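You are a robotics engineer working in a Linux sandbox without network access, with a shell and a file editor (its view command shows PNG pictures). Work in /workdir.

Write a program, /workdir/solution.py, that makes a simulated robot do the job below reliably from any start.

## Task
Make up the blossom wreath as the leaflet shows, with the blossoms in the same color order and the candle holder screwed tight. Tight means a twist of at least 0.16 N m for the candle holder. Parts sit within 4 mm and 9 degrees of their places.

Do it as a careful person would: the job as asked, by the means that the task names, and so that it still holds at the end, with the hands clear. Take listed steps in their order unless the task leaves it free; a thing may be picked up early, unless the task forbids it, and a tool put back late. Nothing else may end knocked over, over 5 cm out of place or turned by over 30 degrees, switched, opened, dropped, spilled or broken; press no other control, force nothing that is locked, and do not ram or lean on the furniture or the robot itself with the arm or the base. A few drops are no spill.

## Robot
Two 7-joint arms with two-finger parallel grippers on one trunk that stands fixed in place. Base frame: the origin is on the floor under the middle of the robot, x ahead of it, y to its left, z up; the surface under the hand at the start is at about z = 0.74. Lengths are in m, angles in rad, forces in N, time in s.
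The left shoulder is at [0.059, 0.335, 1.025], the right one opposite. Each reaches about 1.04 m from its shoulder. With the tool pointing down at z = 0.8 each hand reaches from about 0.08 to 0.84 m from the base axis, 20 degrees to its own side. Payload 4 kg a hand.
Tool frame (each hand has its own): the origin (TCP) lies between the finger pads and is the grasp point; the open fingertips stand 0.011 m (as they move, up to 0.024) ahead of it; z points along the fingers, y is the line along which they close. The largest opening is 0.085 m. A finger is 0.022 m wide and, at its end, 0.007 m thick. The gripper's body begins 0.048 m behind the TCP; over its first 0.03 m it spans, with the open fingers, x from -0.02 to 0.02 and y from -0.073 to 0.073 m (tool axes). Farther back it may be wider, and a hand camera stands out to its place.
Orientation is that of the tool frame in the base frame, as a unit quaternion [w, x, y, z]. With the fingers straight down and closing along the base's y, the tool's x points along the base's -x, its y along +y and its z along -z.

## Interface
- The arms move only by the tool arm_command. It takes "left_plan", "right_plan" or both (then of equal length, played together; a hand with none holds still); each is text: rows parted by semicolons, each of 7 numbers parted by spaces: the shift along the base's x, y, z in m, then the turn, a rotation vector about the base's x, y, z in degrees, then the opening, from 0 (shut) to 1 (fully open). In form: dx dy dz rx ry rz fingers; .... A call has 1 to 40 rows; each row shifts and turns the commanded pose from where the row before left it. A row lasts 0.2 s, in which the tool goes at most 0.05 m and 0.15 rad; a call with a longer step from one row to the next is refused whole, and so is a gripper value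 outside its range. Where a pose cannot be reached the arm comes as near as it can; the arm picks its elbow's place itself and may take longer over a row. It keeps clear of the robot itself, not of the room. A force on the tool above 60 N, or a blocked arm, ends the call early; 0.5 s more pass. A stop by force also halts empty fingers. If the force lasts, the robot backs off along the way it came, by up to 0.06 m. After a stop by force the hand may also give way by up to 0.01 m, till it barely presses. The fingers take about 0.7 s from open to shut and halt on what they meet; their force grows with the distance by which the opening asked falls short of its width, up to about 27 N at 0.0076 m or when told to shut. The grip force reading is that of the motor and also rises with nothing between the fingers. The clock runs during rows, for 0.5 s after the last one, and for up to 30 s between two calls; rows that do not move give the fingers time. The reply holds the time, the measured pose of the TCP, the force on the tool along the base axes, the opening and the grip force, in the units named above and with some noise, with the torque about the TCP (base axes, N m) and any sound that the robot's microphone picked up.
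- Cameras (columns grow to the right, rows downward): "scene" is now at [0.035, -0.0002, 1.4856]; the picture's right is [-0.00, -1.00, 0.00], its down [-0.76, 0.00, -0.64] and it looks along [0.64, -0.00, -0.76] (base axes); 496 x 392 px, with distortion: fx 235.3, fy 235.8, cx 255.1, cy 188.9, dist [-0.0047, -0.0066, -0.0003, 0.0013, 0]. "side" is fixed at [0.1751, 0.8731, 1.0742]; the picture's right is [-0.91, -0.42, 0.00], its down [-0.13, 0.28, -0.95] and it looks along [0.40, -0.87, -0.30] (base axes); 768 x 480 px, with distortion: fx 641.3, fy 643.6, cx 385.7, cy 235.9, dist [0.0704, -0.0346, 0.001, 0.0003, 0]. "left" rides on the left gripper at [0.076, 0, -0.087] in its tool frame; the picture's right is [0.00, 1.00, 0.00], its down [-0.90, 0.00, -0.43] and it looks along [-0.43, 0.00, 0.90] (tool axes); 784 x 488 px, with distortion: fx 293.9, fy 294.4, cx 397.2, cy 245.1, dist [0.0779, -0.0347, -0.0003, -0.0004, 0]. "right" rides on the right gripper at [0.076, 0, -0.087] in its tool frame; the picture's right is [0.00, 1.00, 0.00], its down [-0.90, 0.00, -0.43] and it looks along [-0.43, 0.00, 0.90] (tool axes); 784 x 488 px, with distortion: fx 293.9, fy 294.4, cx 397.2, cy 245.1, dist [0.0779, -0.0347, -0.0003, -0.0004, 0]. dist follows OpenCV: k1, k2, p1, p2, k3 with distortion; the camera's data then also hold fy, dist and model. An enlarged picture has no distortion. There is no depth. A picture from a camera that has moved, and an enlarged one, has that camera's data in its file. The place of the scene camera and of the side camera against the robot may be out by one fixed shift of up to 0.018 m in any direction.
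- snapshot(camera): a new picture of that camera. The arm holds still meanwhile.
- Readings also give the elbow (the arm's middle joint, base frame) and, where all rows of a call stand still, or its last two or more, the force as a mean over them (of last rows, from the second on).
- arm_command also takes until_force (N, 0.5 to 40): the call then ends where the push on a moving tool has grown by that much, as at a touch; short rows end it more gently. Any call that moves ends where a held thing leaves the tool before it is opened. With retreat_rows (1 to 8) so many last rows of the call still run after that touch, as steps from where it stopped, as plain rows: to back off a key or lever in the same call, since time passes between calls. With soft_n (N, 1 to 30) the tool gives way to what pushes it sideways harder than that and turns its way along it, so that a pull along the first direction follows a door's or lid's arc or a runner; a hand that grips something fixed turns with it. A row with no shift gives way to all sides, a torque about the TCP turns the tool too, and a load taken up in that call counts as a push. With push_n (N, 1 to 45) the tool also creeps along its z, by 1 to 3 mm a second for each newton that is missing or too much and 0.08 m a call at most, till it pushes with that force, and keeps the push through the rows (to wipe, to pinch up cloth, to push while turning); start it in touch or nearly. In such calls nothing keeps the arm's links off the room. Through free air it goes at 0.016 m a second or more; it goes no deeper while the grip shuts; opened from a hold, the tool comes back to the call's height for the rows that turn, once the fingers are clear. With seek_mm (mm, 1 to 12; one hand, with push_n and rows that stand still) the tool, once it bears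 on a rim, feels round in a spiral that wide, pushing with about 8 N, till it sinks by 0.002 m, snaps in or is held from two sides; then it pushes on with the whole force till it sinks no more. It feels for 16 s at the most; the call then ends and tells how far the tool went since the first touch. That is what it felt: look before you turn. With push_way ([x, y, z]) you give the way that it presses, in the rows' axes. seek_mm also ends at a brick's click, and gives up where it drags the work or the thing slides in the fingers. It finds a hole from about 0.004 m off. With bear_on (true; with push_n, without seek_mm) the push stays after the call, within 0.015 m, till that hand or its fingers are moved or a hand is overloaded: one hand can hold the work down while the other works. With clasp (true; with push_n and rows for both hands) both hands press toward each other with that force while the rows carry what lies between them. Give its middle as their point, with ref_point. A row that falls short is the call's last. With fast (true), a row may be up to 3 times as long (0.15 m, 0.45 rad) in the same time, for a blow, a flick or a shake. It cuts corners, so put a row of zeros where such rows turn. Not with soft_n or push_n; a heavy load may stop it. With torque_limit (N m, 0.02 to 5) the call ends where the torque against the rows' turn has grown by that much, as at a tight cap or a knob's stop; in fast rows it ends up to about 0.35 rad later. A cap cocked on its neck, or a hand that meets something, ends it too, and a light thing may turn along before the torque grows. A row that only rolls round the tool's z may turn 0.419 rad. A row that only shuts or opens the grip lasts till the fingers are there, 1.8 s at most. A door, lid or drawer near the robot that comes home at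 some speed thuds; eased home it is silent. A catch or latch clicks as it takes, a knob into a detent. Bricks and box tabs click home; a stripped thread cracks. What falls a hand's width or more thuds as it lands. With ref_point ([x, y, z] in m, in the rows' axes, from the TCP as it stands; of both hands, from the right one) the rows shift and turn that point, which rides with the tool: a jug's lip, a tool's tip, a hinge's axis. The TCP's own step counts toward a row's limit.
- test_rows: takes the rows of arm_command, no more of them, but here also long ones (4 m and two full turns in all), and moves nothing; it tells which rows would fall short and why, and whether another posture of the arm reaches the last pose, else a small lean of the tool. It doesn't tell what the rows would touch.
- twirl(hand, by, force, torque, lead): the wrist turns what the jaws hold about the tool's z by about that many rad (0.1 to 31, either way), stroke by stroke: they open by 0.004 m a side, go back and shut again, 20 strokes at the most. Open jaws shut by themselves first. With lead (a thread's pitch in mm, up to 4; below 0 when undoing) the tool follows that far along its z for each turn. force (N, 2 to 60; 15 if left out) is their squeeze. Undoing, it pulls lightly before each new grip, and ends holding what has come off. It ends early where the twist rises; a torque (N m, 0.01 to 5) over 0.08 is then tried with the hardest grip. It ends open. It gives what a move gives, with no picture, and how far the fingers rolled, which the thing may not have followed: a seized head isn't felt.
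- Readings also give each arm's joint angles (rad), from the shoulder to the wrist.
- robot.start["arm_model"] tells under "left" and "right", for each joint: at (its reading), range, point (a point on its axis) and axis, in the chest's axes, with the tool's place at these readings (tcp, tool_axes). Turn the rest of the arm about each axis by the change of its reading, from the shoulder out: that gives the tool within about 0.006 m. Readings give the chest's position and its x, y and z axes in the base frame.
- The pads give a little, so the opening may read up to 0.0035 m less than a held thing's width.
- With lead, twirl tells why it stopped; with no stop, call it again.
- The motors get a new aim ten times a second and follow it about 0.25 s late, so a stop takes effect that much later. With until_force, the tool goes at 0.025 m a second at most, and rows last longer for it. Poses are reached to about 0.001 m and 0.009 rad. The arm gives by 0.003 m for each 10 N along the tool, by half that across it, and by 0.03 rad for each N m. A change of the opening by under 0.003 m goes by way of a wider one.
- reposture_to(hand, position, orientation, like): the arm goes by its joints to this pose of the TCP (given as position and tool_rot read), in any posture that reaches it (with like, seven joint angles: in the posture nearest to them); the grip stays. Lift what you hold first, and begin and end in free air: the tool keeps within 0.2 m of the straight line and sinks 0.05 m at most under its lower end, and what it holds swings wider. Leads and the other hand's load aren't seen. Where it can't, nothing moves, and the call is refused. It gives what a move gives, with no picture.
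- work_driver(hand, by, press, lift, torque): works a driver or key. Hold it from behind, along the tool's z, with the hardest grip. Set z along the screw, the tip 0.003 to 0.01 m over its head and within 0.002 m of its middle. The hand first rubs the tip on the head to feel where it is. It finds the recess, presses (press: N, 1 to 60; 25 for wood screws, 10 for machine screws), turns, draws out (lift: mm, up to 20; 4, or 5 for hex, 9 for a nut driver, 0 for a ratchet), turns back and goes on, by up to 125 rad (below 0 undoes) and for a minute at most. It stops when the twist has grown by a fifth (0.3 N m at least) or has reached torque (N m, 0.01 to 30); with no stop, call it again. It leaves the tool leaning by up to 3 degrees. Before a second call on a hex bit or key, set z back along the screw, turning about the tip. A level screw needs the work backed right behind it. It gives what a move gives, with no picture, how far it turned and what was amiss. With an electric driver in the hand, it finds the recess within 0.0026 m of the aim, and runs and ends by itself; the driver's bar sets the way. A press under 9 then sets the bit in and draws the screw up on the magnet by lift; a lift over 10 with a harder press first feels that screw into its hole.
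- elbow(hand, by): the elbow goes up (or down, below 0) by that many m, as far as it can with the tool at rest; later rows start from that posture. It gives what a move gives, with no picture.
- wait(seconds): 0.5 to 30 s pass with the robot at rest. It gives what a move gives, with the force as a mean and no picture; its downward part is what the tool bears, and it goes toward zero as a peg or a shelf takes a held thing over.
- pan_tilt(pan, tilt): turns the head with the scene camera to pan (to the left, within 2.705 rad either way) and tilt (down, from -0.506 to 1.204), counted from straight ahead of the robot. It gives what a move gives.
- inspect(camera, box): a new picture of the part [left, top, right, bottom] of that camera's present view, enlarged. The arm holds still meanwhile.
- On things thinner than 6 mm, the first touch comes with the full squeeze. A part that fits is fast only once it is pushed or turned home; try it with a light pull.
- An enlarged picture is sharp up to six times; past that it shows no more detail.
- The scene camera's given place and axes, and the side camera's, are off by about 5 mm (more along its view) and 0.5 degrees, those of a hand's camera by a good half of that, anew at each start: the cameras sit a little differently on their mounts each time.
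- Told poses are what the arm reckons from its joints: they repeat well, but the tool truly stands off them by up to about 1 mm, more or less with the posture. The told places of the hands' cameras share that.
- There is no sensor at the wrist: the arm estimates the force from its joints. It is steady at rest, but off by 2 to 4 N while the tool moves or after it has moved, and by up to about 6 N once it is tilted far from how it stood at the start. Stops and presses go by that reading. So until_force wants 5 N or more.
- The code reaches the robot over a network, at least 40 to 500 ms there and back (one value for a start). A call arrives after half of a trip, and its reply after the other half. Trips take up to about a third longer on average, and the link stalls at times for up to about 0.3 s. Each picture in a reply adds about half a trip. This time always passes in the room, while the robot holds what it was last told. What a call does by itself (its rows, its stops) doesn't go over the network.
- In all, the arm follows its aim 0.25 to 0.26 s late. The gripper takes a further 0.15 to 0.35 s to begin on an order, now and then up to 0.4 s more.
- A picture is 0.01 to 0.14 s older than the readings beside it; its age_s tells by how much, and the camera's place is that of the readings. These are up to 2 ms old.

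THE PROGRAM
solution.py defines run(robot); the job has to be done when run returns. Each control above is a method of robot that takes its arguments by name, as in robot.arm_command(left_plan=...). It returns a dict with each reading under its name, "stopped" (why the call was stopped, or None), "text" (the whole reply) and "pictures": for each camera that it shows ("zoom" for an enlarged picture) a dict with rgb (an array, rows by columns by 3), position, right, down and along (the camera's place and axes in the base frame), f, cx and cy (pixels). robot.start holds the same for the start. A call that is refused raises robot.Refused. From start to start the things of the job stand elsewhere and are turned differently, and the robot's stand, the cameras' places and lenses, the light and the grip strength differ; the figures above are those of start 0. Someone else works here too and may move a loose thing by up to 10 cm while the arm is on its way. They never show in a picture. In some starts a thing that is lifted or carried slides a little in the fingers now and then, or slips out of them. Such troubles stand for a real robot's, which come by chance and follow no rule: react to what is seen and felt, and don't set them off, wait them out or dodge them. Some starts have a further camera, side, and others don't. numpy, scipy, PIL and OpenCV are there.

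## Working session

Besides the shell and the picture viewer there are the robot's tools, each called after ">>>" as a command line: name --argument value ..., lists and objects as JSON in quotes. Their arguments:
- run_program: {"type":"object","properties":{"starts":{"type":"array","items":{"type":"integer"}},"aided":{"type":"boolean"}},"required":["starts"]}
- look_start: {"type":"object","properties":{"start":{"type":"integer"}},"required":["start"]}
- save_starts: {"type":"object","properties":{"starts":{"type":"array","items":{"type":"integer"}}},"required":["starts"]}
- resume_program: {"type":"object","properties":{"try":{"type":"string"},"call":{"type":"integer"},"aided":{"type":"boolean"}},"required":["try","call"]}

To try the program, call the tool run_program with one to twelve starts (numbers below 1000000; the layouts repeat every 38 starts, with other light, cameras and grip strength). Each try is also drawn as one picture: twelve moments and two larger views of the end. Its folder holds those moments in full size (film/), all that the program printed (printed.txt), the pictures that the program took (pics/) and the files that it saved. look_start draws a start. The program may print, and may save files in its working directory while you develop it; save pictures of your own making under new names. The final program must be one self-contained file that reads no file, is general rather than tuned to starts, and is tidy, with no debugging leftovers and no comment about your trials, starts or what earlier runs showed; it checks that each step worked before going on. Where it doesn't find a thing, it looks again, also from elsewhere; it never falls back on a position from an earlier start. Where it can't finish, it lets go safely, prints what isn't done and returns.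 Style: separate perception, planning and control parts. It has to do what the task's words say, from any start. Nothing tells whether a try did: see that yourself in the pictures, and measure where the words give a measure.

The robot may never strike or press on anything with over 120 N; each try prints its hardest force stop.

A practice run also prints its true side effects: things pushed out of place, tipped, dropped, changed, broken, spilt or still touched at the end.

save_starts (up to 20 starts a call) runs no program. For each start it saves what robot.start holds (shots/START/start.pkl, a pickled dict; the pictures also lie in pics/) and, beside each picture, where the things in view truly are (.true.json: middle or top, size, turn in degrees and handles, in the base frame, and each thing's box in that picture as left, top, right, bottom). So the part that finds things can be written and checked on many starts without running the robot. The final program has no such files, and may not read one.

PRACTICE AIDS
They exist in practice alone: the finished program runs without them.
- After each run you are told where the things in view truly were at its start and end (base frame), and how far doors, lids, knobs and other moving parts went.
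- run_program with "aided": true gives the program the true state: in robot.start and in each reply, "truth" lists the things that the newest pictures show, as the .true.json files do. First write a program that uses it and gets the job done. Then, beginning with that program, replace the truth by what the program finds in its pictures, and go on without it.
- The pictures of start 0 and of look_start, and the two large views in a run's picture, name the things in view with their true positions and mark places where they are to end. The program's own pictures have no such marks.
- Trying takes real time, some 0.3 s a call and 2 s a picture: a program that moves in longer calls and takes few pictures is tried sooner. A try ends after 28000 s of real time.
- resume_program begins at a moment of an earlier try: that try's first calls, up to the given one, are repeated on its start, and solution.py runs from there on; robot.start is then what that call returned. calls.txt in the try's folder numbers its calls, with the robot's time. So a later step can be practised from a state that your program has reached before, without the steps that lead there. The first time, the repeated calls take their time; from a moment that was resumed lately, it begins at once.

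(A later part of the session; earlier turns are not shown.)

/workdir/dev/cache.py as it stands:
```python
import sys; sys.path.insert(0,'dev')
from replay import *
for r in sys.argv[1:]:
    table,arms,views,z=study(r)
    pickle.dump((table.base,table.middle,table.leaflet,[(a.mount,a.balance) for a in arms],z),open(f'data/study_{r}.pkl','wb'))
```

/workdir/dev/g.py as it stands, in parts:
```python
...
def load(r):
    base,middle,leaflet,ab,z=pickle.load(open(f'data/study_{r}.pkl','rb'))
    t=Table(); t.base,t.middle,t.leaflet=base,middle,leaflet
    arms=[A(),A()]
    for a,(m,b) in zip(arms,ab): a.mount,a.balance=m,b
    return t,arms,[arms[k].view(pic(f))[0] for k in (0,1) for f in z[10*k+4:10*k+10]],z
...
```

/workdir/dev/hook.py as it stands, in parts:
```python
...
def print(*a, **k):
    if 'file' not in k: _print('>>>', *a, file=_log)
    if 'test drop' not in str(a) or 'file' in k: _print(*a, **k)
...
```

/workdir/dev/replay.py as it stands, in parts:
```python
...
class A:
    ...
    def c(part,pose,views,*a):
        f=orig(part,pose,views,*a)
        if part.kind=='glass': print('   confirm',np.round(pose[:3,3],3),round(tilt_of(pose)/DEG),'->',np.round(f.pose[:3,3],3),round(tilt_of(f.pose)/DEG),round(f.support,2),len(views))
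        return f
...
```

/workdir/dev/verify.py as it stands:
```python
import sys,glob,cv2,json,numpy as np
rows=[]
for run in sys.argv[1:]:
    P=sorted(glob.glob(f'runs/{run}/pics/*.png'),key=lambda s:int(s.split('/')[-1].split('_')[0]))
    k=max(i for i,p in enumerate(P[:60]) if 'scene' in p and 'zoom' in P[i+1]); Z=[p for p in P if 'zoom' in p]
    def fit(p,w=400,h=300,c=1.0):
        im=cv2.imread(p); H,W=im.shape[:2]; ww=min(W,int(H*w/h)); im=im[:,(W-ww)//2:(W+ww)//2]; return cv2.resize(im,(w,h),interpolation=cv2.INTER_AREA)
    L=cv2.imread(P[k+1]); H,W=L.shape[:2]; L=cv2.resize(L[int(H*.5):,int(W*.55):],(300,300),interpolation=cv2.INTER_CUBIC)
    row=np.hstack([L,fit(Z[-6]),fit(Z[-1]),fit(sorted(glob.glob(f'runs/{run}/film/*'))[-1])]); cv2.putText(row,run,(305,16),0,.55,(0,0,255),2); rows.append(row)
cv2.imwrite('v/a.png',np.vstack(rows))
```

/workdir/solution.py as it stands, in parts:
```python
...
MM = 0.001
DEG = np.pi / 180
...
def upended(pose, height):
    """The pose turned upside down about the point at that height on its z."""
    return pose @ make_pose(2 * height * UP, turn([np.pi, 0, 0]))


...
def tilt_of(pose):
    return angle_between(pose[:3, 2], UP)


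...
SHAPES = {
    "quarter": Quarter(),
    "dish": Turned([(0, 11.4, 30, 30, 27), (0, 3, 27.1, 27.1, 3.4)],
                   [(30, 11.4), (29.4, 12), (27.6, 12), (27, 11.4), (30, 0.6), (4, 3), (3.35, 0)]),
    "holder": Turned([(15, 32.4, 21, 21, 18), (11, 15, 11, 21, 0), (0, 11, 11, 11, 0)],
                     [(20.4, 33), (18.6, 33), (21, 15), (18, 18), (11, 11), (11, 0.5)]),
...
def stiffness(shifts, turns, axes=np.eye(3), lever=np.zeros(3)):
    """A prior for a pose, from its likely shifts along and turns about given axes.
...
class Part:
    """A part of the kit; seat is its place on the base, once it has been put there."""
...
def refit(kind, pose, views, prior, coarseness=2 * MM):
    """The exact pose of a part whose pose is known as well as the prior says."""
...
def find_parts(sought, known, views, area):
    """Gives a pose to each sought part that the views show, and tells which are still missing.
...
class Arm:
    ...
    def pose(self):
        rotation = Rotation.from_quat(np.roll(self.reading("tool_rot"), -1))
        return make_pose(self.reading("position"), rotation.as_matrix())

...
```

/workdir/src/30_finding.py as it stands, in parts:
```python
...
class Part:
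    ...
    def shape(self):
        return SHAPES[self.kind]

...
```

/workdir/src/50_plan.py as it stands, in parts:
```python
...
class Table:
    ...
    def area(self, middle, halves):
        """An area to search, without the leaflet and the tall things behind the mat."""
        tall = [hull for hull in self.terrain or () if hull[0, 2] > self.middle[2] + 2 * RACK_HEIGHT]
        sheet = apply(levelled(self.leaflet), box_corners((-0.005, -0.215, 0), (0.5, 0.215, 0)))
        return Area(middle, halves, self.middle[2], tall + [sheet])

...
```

>>> run_program --starts '[28,29]'

```text
start 28: the program ran to its end; ended at 511 s after 228 calls; force stops 0; side effects: none; picture: runs/038_start28/film.png
truly, at the start (base frame, m): wreath base middle [0.51, -0.051, 0.764], turned -90.0 degrees; ring quarter middle [0.385, 0.274, 0.757], turned 0.0 degrees; ring quarter middle [0.461, 0.274, 0.757], turned 0.0 degrees; ring quarter middle [0.537, 0.274, 0.757], turned 0.0 degrees; ring quarter middle [0.613, 0.274, 0.757], turned 0.0 degrees; blossom pick middle [0.375, -0.256, 0.772], turned -90.0 degrees; leaf pick middle [0.376, -0.344, 0.769], turned -61.0 degrees; blossom pick middle [0.533, -0.509, 0.762], turned 118.0 degrees; blossom pick middle [0.645, -0.438, 0.77], turned 162.0 degrees; leaf pick middle [0.458, -0.255, 0.769], turned 26.0 degrees; blossom pick middle [0.535, -0.256, 0.772], turned 55.0 degrees; blossom pick middle [0.534, -0.341, 0.772], turned 84.0 degrees; leaf pick middle [0.614, -0.253, 0.769], turned 113.0 degrees; blossom pick middle [0.331, -0.463, 0.77], turned -53.0 degrees; blossom pick middle [0.534, -0.426, 0.772], turned 171.0 degrees; leaf pick middle [0.611, -0.342, 0.769], turned -160.0 degrees
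truly, at the end (base frame, m): wreath base middle [0.51, -0.051, 0.764], turned -90.0 degrees; ring quarter middle [0.441, 0.02, 0.771], turned 135.0 degrees; ring quarter middle [0.582, -0.122, 0.771], turned -45.0 degrees; ring quarter middle [0.582, 0.019, 0.771], turned 45.0 degrees; ring quarter middle [0.439, -0.121, 0.771], turned -135.0 degrees; blossom pick middle [0.375, -0.256, 0.772], turned -90.0 degrees; leaf pick middle [0.376, -0.344, 0.769], turned -61.0 degrees; blossom pick middle [0.533, -0.509, 0.762], turned 118.0 degrees; blossom pick middle [0.645, -0.438, 0.77], turned 162.0 degrees; leaf pick middle [0.458, -0.255, 0.769], turned 26.0 degrees; blossom pick middle [0.535, -0.256, 0.772], turned 55.0 degrees; blossom pick middle [0.534, -0.341, 0.772], turned 84.0 degrees; leaf pick middle [0.614, -0.253, 0.769], turned 113.0 degrees; blossom pick middle [0.331, -0.463, 0.77], turned -53.0 degrees; blossom pick middle [0.534, -0.426, 0.772], turned 171.0 degrees; leaf pick middle [0.611, -0.342, 0.769], turned -160.0 degrees
Trying to seat the brass holder: the brass holder did not go in
Trying to seat the brass holder: the brass holder did not go in
Trying to seat the brass holder: the brass holder did not go in
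Trying to seat the brass holder: the brass holder did not go in
Trying to seat the brass holder: the brass holder did not go in
Trying to seat the brass holder: the brass holder did not go in
Trying to seat the brass holder: the brass holder did not go in
Trying to seat the brass holder: the brass holder did not go in
Trying to seat the brass holder: the brass holder did not go in
Stopped: all tries to seat the brass holder have failed
Not done: brass holder, dark green leaf, dark green leaf, dark green leaf, dark green leaf, white blossom, white blossom, pink blossom, pink blossom, yellow blossom, yellow blossom, purple blossom, purple blossom, white candle, clear glass

start 29: the program ran to its end; ended at 890 s after 389 calls; force stops 0; side effects: none; picture: runs/038_start29/film.png
truly, at the start (base frame, m): wreath base middle [0.465, -0.1, 0.764], turned -90.0 degrees; ring quarter middle [0.338, 0.225, 0.757], turned 0.0 degrees; ring quarter middle [0.414, 0.225, 0.757], turned 0.0 degrees; ring quarter middle [0.49, 0.225, 0.757], turned 0.0 degrees; ring quarter middle [0.566, 0.225, 0.757], turned 0.0 degrees; blossom pick middle [0.277, -0.111, 0.762], turned -113.0 degrees; leaf pick middle [0.332, -0.393, 0.769], turned -61.0 degrees; blossom pick middle [0.41, -0.549, 0.762], turned 179.0 degrees; blossom pick middle [0.594, -0.505, 0.77], turned -148.0 degrees; leaf pick middle [0.359, -0.294, 0.769], turned -80.0 degrees; blossom pick middle [0.49, -0.305, 0.772], turned 55.0 degrees; blossom pick middle [0.49, -0.39, 0.772], turned 84.0 degrees; leaf pick middle [0.569, -0.302, 0.769], turned 113.0 degrees; blossom pick middle [0.28, -0.524, 0.762], turned 39.0 degrees; blossom pick middle [0.503, -0.564, 0.762], turned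 117.0 degrees; leaf pick middle [0.567, -0.391, 0.769], turned -160.0 degrees
truly, at the end (base frame, m): wreath base middle [0.466, -0.099, 0.764], turned -90.0 degrees; ring quarter middle [0.396, -0.029, 0.771], turned 135.0 degrees; ring quarter middle [0.536, -0.028, 0.771], turned 45.0 degrees; ring quarter middle [0.537, -0.17, 0.771], turned -45.0 degrees; ring quarter middle [0.396, -0.171, 0.771], turned -135.0 degrees; blossom pick middle [0.496, -0.209, 0.786], turned -14.0 degrees; leaf pick middle [0.55, -0.179, 0.783], turned 4.0 degrees; blossom pick middle [0.356, -0.07, 0.786], turned -89.0 degrees; blossom pick middle [0.358, -0.129, 0.786], turned -29.0 degrees; leaf pick middle [0.388, -0.182, 0.783], turned -54.0 degrees; blossom pick middle [0.494, 0.01, 0.786], turned 107.0 degrees; blossom pick middle [0.436, 0.01, 0.786], turned 149.0 degrees; leaf pick middle [0.543, -0.017, 0.783], turned 154.0 degrees; blossom pick middle [0.576, -0.128, 0.786], turned 149.0 degrees; blossom pick middle [0.575, -0.07, 0.786], turned -167.0 degrees; leaf pick middle [0.386, -0.023, 0.783], turned -100.0 degrees
Trying to seat the yellow blossom: the right arm was stopped: stopped in row 1 (right hand): the held thing left the tool; the commanded pose is now the measured one
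The wreath is made up.
```

```bash
cd /workdir; python dev/verify.py 038_start28 038_start29
```

```text
(no output)
```

```bash
cd /workdir && cp v/a.png v/b.png; python - <<'E'
import cv2,glob,numpy as np
z=sorted(glob.glob('runs/038_start28/pics/*_zoom.png'))
sel=z[-24:-12]
ims=[]
for f in sel:
    im=cv2.imread(f); h,w=im.shape[:2]; s=min(480/w,400/h); c=np.zeros((400,480,3),np.uint8); r=cv2.resize(im,None,fx=s,fy=s,interpolation=cv2.INTER_AREA); c[:r.shape[0],:r.shape[1]]=r[:400,:480]
    cv2.putText(c,f.split('/')[-1],(5,20),0,.6,(0,0,255),2); ims.append(c)
cv2.imwrite('v/a.png',np.vstack([np.hstack(ims[i:i+4]) for i in (0,4,8)]))
E
tail -75 runs/038_start28/calls.txt | cut -c1-200 | head -40; sed -n 60,127p src/60_arm.py; grep -n "def host" -A16 src/50_plan.py; sed -n 176,215p src/10_shapes.py
```

```text
154 383.4 s inspect
155 384.4 s inspect
156 387.0 s arm_command
157 388.5 s arm_command
158 390.6 s arm_command
159 391.9 s arm_command
160 393.6 s arm_command
161 396.6 s arm_command
162 397.0 s inspect
163 397.9 s inspect
164 400.4 s arm_command
165 401.9 s arm_command
166 404.0 s arm_command
167 405.3 s arm_command
168 407.0 s arm_command
169 409.7 s arm_command
170 410.2 s inspect
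171 411.1 s inspect
172 413.4 s arm_command
173 414.9 s arm_command
174 416.9 s arm_command
175 418.2 s arm_command
176 419.9 s arm_command
177 422.6 s arm_command
178 423.0 s inspect
179 423.9 s inspect
180 426.4 s arm_command
181 427.9 s arm_command
182 429.9 s arm_command
183 431.2 s arm_command
184 432.9 s arm_command
185 435.8 s arm_command
186 436.2 s inspect
187 437.1 s inspect
188 439.6 s arm_command
189 441.1 s arm_command
190 443.2 s arm_command
191 444.4 s arm_command
192 446.1 s arm_command
193 449.1 s arm_command
    def pose(self):
        rotation = Rotation.from_quat(np.roll(self.reading("tool_rot"), -1))
        return make_pose(self.reading("position"), rotation.as_matrix())

    @property
    def joints(self):
        return self.reading("joint angles")

    @property
    def opening(self):
        return float(self.reading("opening"))

    def run(self, poses, rest=0, **options):
        """Goes through the poses, one a row, and rests. Tells why it was stopped, if it was."""
        poses = list(poses)
        poses += [poses[-1] if poses else self.aim] * rest
        for first in range(0, len(poses), 40):
            batch = poses[first:first + 40]
            rows = [np.r_[step_between(a, b) / [1, 1, 1, DEG, DEG, DEG], self.width / WIDEST]
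                    for a, b in zip([self.aim] + batch, batch)]
            plan = "; ".join(" ".join(f"{value:.6f}" for value in row) for row in rows)
            reply = self.link.call("arm_command", **{f"{self.name}_plan": plan}, **options)
            stopped = reply["stopped"] or ("out of reach" if "out of reach" in reply["text"] else None)
            self.aim = self.pose if stopped else batch[-1]
            if stopped:
                return stopped
        return None

    def slide(self, pose, pace, rest=0, **options):
        return self.run(straight(self.aim, pose, pace), rest, **options)

    def glide(self, poses, rest=2):
        """Goes through the poses in free air. At rest, a lasting miss is taken up into the aim."""
        stopped = self.run(poses, rest)
        if stopped:
            raise Trouble(f"the {self.name} arm was stopped: {stopped}")
        if rest:
            miss = step_between(self.aim, self.pose)
            self.aim = nudged(self.aim, miss * (1 if np.linalg.norm(miss[:3]) > 1.5 * MM else 0.35))

    def settle(self, pose, pace=0.02):
        """Brings the tool, in free air, exactly to a pose near by."""
        for _ in range(3):
            self.glide(straight(self.aim, pose, pace))
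            if np.linalg.norm(step_between(self.pose, pose)[:3]) < 1.5 * MM:
                return
        raise Trouble(f"the {self.name} arm falls short")

    def twirl(self, angle, torque):
        """Screws in (or out) by up to that angle. Tells how far, and whether the torque was reached."""
        reply = self.link.call("twirl", hand=self.name, by=angle, torque=torque, lead=np.sign(angle) * PITCH / MM)
        self.aim, self.width = self.pose, min(self.opening, WIDEST)
        return abs(reply["fingers rolled"]), "torque asked for" in (reply["stopped"] or "")

    def set_width(self, width, rest=1):
        self.width = float(np.clip(width, 0, WIDEST))
        self.run([], rest)

    def reposture(self, pose, joints):
        """Goes by the joints to a pose in a given posture, in stages that keep the tool near the straight line."""
        postures = np.linspace(self.joints, joints, 4)[1:]
        stages = self.chain.forward(postures)[0]
        stages[:, :3, 3] = np.linspace(self.aim, pose, 4)[1:, :3, 3]
        for stage, posture in zip(stages, self.chain.solve(stages, postures)[0]):
            self.link.call("reposture_to", hand=self.name, position=stage[:3, 3].tolist(), like=posture.tolist(),
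                           orientation=np.roll(Rotation.from_matrix(stage[:3, :3]).as_quat(), 1).tolist())
            self.aim = self.pose

139:    def host(self, step):
140-        """The shape, in the frame of the base, by which a step's seat is found."""
141-        def distance(pose):
142-            return flat_distance(pose[:3, 3], step.seat[:3, 3])
143-
144-        if step.kind in ("dish", "holder"):
145-            return STUD_END if step.kind == "dish" else STUD_IN_DISH
146-        if step.kind == "quarter":
147-            return Group([(shape, pose) for shape, pose in BARE_BASE.members if distance(pose) < 0.04])
148-        hosts = self.seated({"candle": "holder", "glass": "dish"}.get(step.kind, "quarter"))
149-        host = min(hosts, key=lambda part: distance(part.seat))
150-        return Group([(host.shape, host.seat)])
151-
152-    def move_base(self, base):
153-        for part in self.seated(*SHAPES):
154-            part.pose = spun(base @ part.seat, roll_between(self.base @ part.seat, part.pose))
155-        self.base = base
    half = np.array([np.interp(np.linspace(0, 10, 17), range(11), column) for column in zip(*LEAF_EDGE)]).T
    leaf = np.r_[half[:-1] * [1, -1, 1], half[::-1]] * MM
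    return [leaf * [stretch, 1, 1] @ turn(UP * angle * DEG).T for angle, stretch in LEAVES]


def petal_edge():
    return (heading(np.arange(120) * 3 * DEG) * np.c_[PETAL_RADII].T + np.outer(PETAL_HEIGHTS, UP)) * MM


STEM = [(0, 2, 1.8, 2.9, 0), (2, 16, 2.9, 2.9, 0)]
SHAPES = {
    "quarter": Quarter(),
    "dish": Turned([(0, 11.4, 30, 30, 27), (0, 3, 27.1, 27.1, 3.4)],
                   [(30, 11.4), (29.4, 12), (27.6, 12), (27, 11.4), (30, 0.6), (4, 3), (3.35, 0)]),
    "holder": Turned([(15, 32.4, 21, 21, 18), (11, 15, 11, 21, 0), (0, 11, 11, 11, 0)],
                     [(20.4, 33), (18.6, 33), (21, 15), (18, 18), (11, 11), (11, 0.5)]),
    "candle": Turned([(0, 58.5, 17, 17, 0), (58.5, 60, 17, 16, 0), (60, 68, 2, 4.4, 0), (68, 80, 4.4, 0.5, 0)],
                     [(17, 1), (16, 60)]),
    "glass": Turned([(0, 114, 26.2, 26.2, 23.2)], [(26.2, 114), (23.2, 114), (26.2, 0), (23.2, 0)],
                    faint=0.03, opaque=False),
    "leaf": Pick(STEM + [(16, 20, 8, 8, 0), (20, 24, 5.5, 6.85, 0), (24, 34, 6.85, 6.85, 0), (34, 38, 6.85, 4, 0)],
                 [(4, 38), (1.8, 0)], leaf_edges()),
    "blossom": Pick(STEM + [(16, 26, 8, 8, 0), (28, 41, 6.2, 6.2, 0), (41, 44, 6.2, 4, 0)],
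                    [(4, 44), (1.8, 0)], [petal_edge()]),
}
PEG = Turned([(0, 14.4, 4, 4, 0), (14.4, 17.4, 4, 2.4, 0)], [(4, 0), (2.4, 17.4)])
STUD = Turned([(0, 11, 3, 3, 0), (11, 13, 3, 2, 0)], [(3, 0), (2, 13)])
STUD_END = Turned([(3, 11, 3, 3, 0), (11, 13, 3, 2, 0)], [(3, 11), (2, 13)], spacing=0.8)
# Within the dish's dark hole, it is mainly the stud's bright top that shows.
STUD_IN_DISH = Turned(STUD_END.bands / MM, [(2.1, 13), (2.2, 13), (3, 11), (3.95, 3)], spacing=0.8)
BASE_RIM = Wire([arc(BASE_RADIUS, -1.6 * MM, 100)])


def peg_poses(quarter):
    """Poses on the base, whose origin is the middle of its top face."""
    return [make_pose(RING_MIDDLE * heading((90 * quarter + angle) * DEG)) for angle in (30, 60)]


BARE_BASE = Group([(BASE_RIM, np.eye(4)), (STUD, np.eye(4))]
                  + [(PEG, pose) for quarter in range(4) for pose in peg_poses(quarter)])
```

View /workdir/v/a.png

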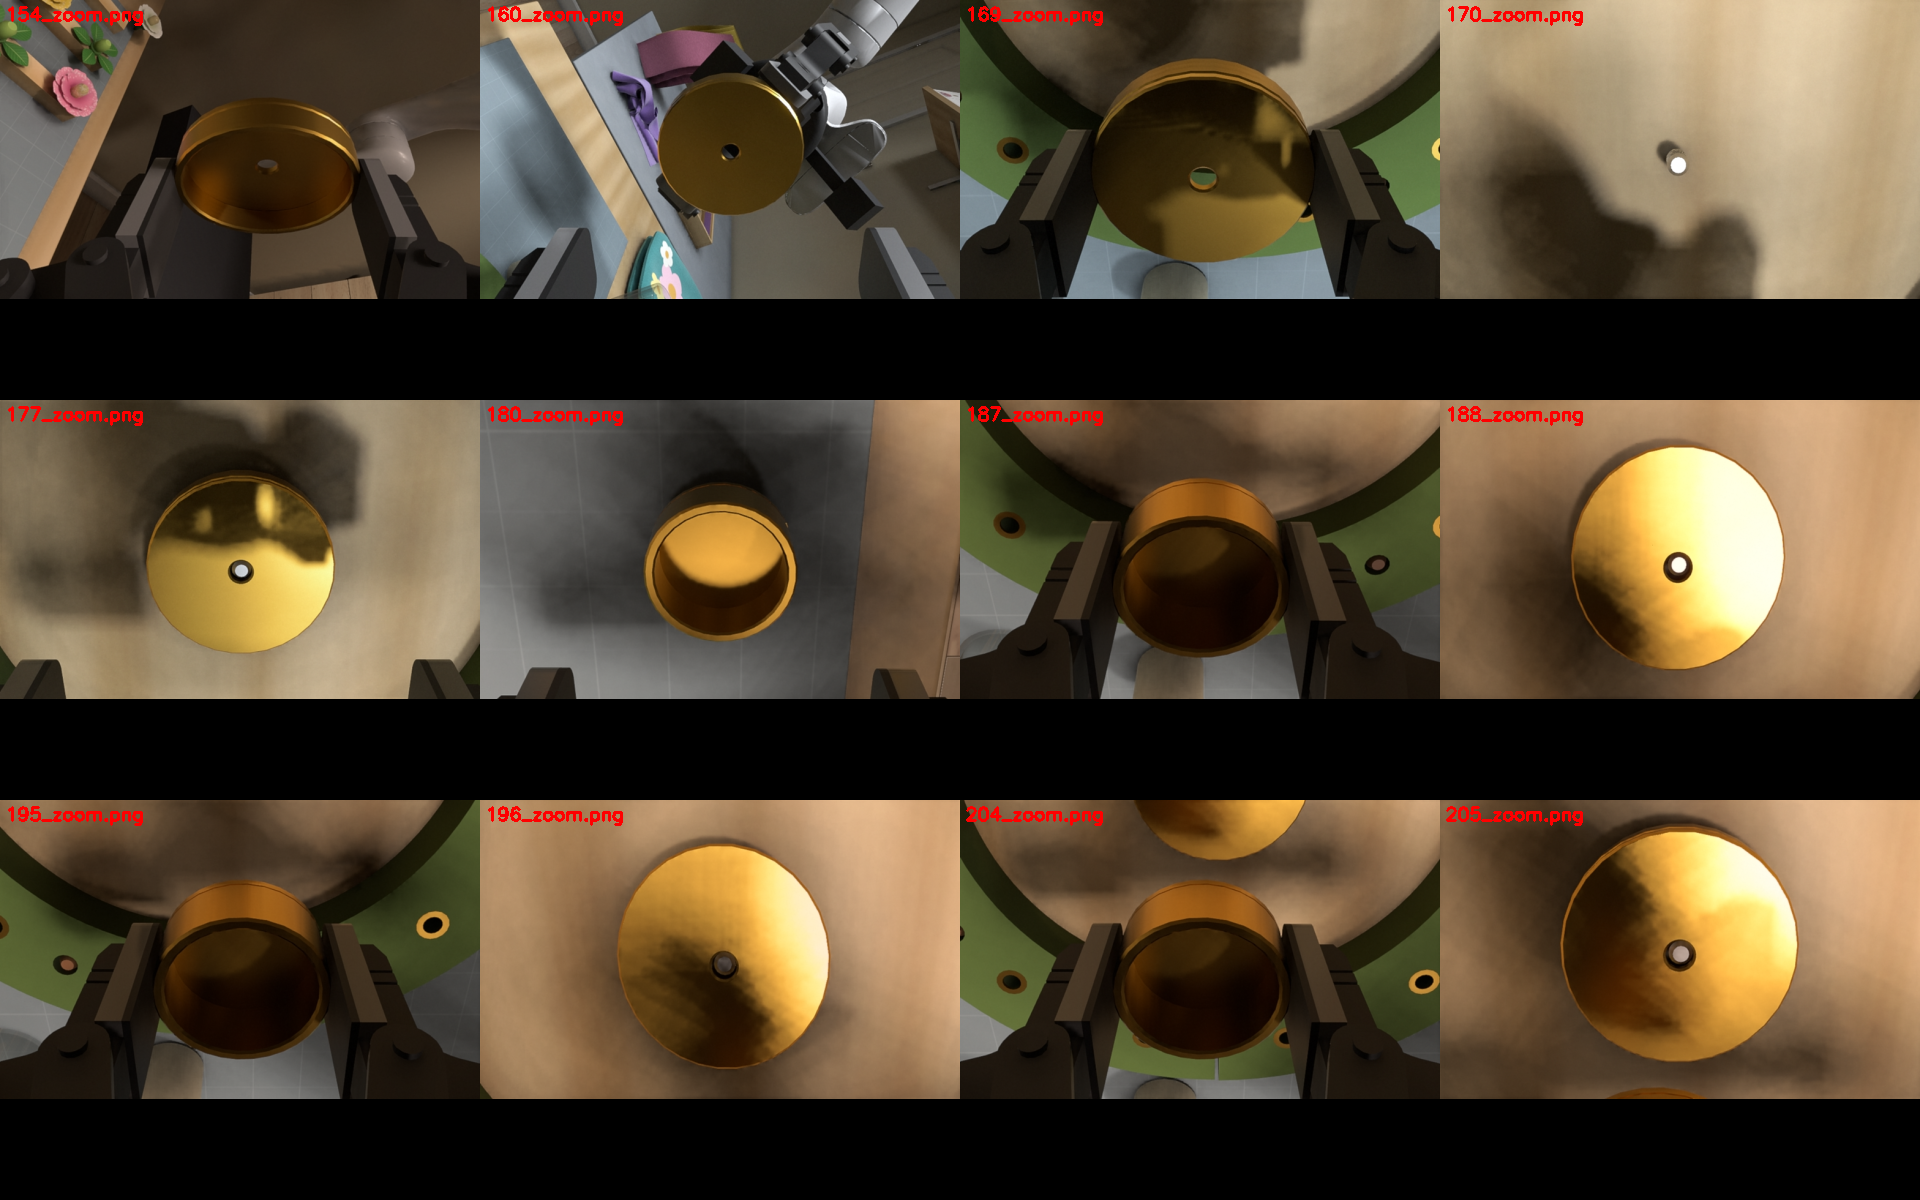

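View /workdir/v/b.png

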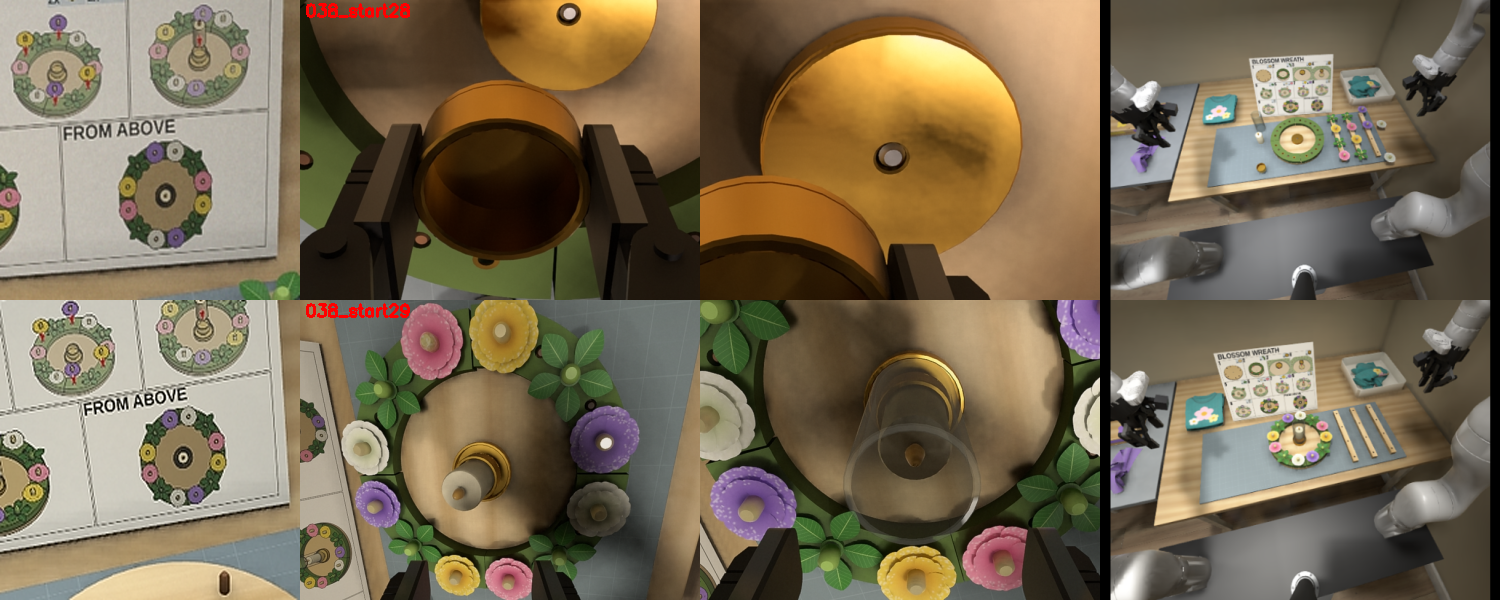

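```bash
cd /workdir && export OMP_NUM_THREADS=1; (python dev/cache.py 038_start29 036_start21 036_start23 &) ; python dev/cache.py 038_start28; ls runs/038_start28/pics | grep zoom.png | cut -c1-3 | tr '\n' ' '; cat > /tmp/b.py <<'E'
import sys; sys.path.insert(0,'dev')
from g import *
t,arms,views,z=load('038_start28')
orig=S.right_way_up
def r(kind,fit,views):
    shape=SHAPES[kind]; twin=refit(kind,upended(fit.pose,shape.skin[:,2].mean()),views,stiffness(2*MM,0.06))
    print(kind,[(np.round(f.pose[:3,3],3),round(tilt_of(f.pose)/DEG),round(f.support,2)) for f in (fit,twin)],len(views)); return orig(kind,fit,views)
S.right_way_up=r
ps=[Part('dish','brass'),Part('holder','brass')]
find_parts(ps,[],views,t.area(t.middle,(0.3,0.56)))
for p in ps: print(p,np.round(p.pose[:3,3],3),round(tilt_of(p.pose)/DEG),p.doubtful)
ims=[]
k=[i for i,f in enumerate(z) if '154_' in f][0]
for f in z[4:8]+z[21:k][-1:]+z[21:k][:11]:
    im=cv2.imread(f); h,w=im.shape[:2]; s=min(480/w,300/h); c=np.zeros((300,480,3),np.uint8); r=cv2.resize(im,None,fx=s,fy=s,interpolation=cv2.INTER_AREA); c[:r.shape[0],:r.shape[1]]=r[:300,:480]
    cv2.putText(c,f.split('/')[-1],(5,20),0,.6,(0,0,255),2); ims.append(c)
cv2.imwrite('v/a.png',np.vstack([np.hstack(ims[i:i+4]) for i in (0,4,8,12)]))
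E
timeout 60 python /tmp/b.py; grep -n "^def upended" -A4 solution.py; grep -n "def taking(" -A28 src/50_plan.py
```

```text
007 010 012 015 018 020 023 025 028 030 034 036 039 041 044 047 050 052 055 057 061 065 067 069 072 079 080 088 090 098 099 106 108 116 117 124 126 133 134 141 143 154 160 169 170 177 180 187 188 195 196 204 205 213 214 221 222 230 231 238 239 247 248 255 256 dish [(array([0.326, 0.055, 0.741]), 7, np.float64(0.33)), (array([0.326, 0.053, 0.755]), 174, np.float64(0.39))] 2
dish [(array([0.326, 0.055, 0.741]), 8, np.float64(0.33)), (array([0.326, 0.053, 0.755]), 174, np.float64(0.4))] 2
dish [(array([ 0.535, -0.429,  0.763]), 8, np.float64(0.21)), (array([ 0.537, -0.43 ,  0.774]), 167, np.float64(0.23))] 4
dish [(array([ 0.534, -0.508,  0.758]), 9, np.float64(0.28)), (array([ 0.536, -0.512,  0.766]), 165, np.float64(0.23))] 3
dish [(array([ 0.534, -0.508,  0.757]), 9, np.float64(0.28)), (array([ 0.536, -0.512,  0.765]), 165, np.float64(0.23))] 3
dish [(array([ 0.645, -0.438,  0.765]), 7, np.float64(0.22)), (array([ 0.645, -0.442,  0.776]), 171, np.float64(0.19))] 4
holder [(array([0.375, 0.133, 0.748]), 0, np.float64(0.7)), (array([0.374, 0.133, 0.796]), 177, np.float64(0.43))] 4
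dish [(array([0.328, 0.054, 0.747]), 15, np.float64(0.56)), (array([0.325, 0.054, 0.759]), 165, np.float64(0.74))] 2
dish [(array([ 0.536, -0.256,  0.767]), 7, np.float64(0.22)), (array([ 0.539, -0.258,  0.774]), 165, np.float64(0.19))] 4
dish [(array([ 0.454, -0.343,  0.761]), 11, np.float64(0.24)), (array([ 0.453, -0.347,  0.77 ]), 170, np.float64(0.22))] 3
dish [(array([ 0.454, -0.343,  0.761]), 11, np.float64(0.24)), (array([ 0.453, -0.347,  0.77 ]), 170, np.float64(0.22))] 3
dish [(array([0.326, 0.055, 0.741]), 7, np.float64(0.33)), (array([0.326, 0.053, 0.755]), 174, np.float64(0.39))] 2
dish [(array([0.326, 0.055, 0.741]), 8, np.float64(0.33)), (array([0.326, 0.053, 0.755]), 174, np.float64(0.4))] 2
dish [(array([ 0.535, -0.429,  0.763]), 8, np.float64(0.21)), (array([ 0.537, -0.43 ,  0.774]), 167, np.float64(0.23))] 4
dish [(array([0.327, 0.054, 0.745]), 15, np.float64(0.39)), (array([0.325, 0.054, 0.759]), 165, np.float64(0.74))] 2
brass dish [0.325 0.054 0.759] 165 True
brass holder [0.375 0.133 0.748] 0 False
71:def upended(pose, height):
72-    """The pose turned upside down about the point at that height on its z."""
73-    return pose @ make_pose(2 * height * UP, turn([np.pi, 0, 0]))
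74-
75-
251:    def taking(self, pose, seat):
252-        """A grip on the part in a pose, from below if it is upturned: the tool's pose on it, its width, the cost."""
253-        if tilt_of(pose) > 115 * DEG and self.part.kind in UNDERSIDES:
254-            height, width = UNDERSIDES[self.part.kind]
255-            grip, cost = self.grip(upended(pose, height), seat)
256-            return grip if grip is None else upended(np.eye(4), height) @ grip, width, cost + 3
257-        grip, cost = self.grip(pose, seat)
258-        return grip, HANDLING[self.part.kind].width, cost
259-
260-    def placing(self, seat, grip):
261-        """The best tool pose that has the part, gripped so, on its seat, or None."""
262-        spins = np.arange(0, 360, 360 if self.part.kind == "quarter" else 15) * DEG
263-        return self.best([spun(self.table.base @ seat, spin) @ grip for spin in spins],
264-                         HANDLING[self.part.kind].width + PLAY)
265-
266-    def resting_poses(self, tilts, away=0.0):
267-        """Poses, at tilts in degrees, in which the part could lie on bare mat at least so far away."""
268-        part = self.part
269-        spots = sorted(self.heights.free_spots(self.table.middle[2]), key=lambda spot: flat_distance(spot, part.middle))
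270-        spots = [spot for spot in spots if flat_distance(spot, part.middle) >= away]
271-        level = heading(azimuth(part.pose[:3, 2]) + 90 * DEG)
272-        for spot, tilt, yaw in product(spots[:4], tilts, range(30, 360, 60)):
273-            rotation = turn(UP * yaw * DEG) @ turn(level * (tilt * DEG - tilt_of(part.pose))) @ part.pose[:3, :3]
274-            rest = centred(part.shape, spot, rotation)
275-            yield shifted(rest, -self.heights.clearance(rest, shape_cloud(part.kind, 3), 0) * UP)
276-
277-    def laying_anew(self, seat):
278-        """How to move the part, at best so that it can then be gripped for its seat; or None.
279-
```

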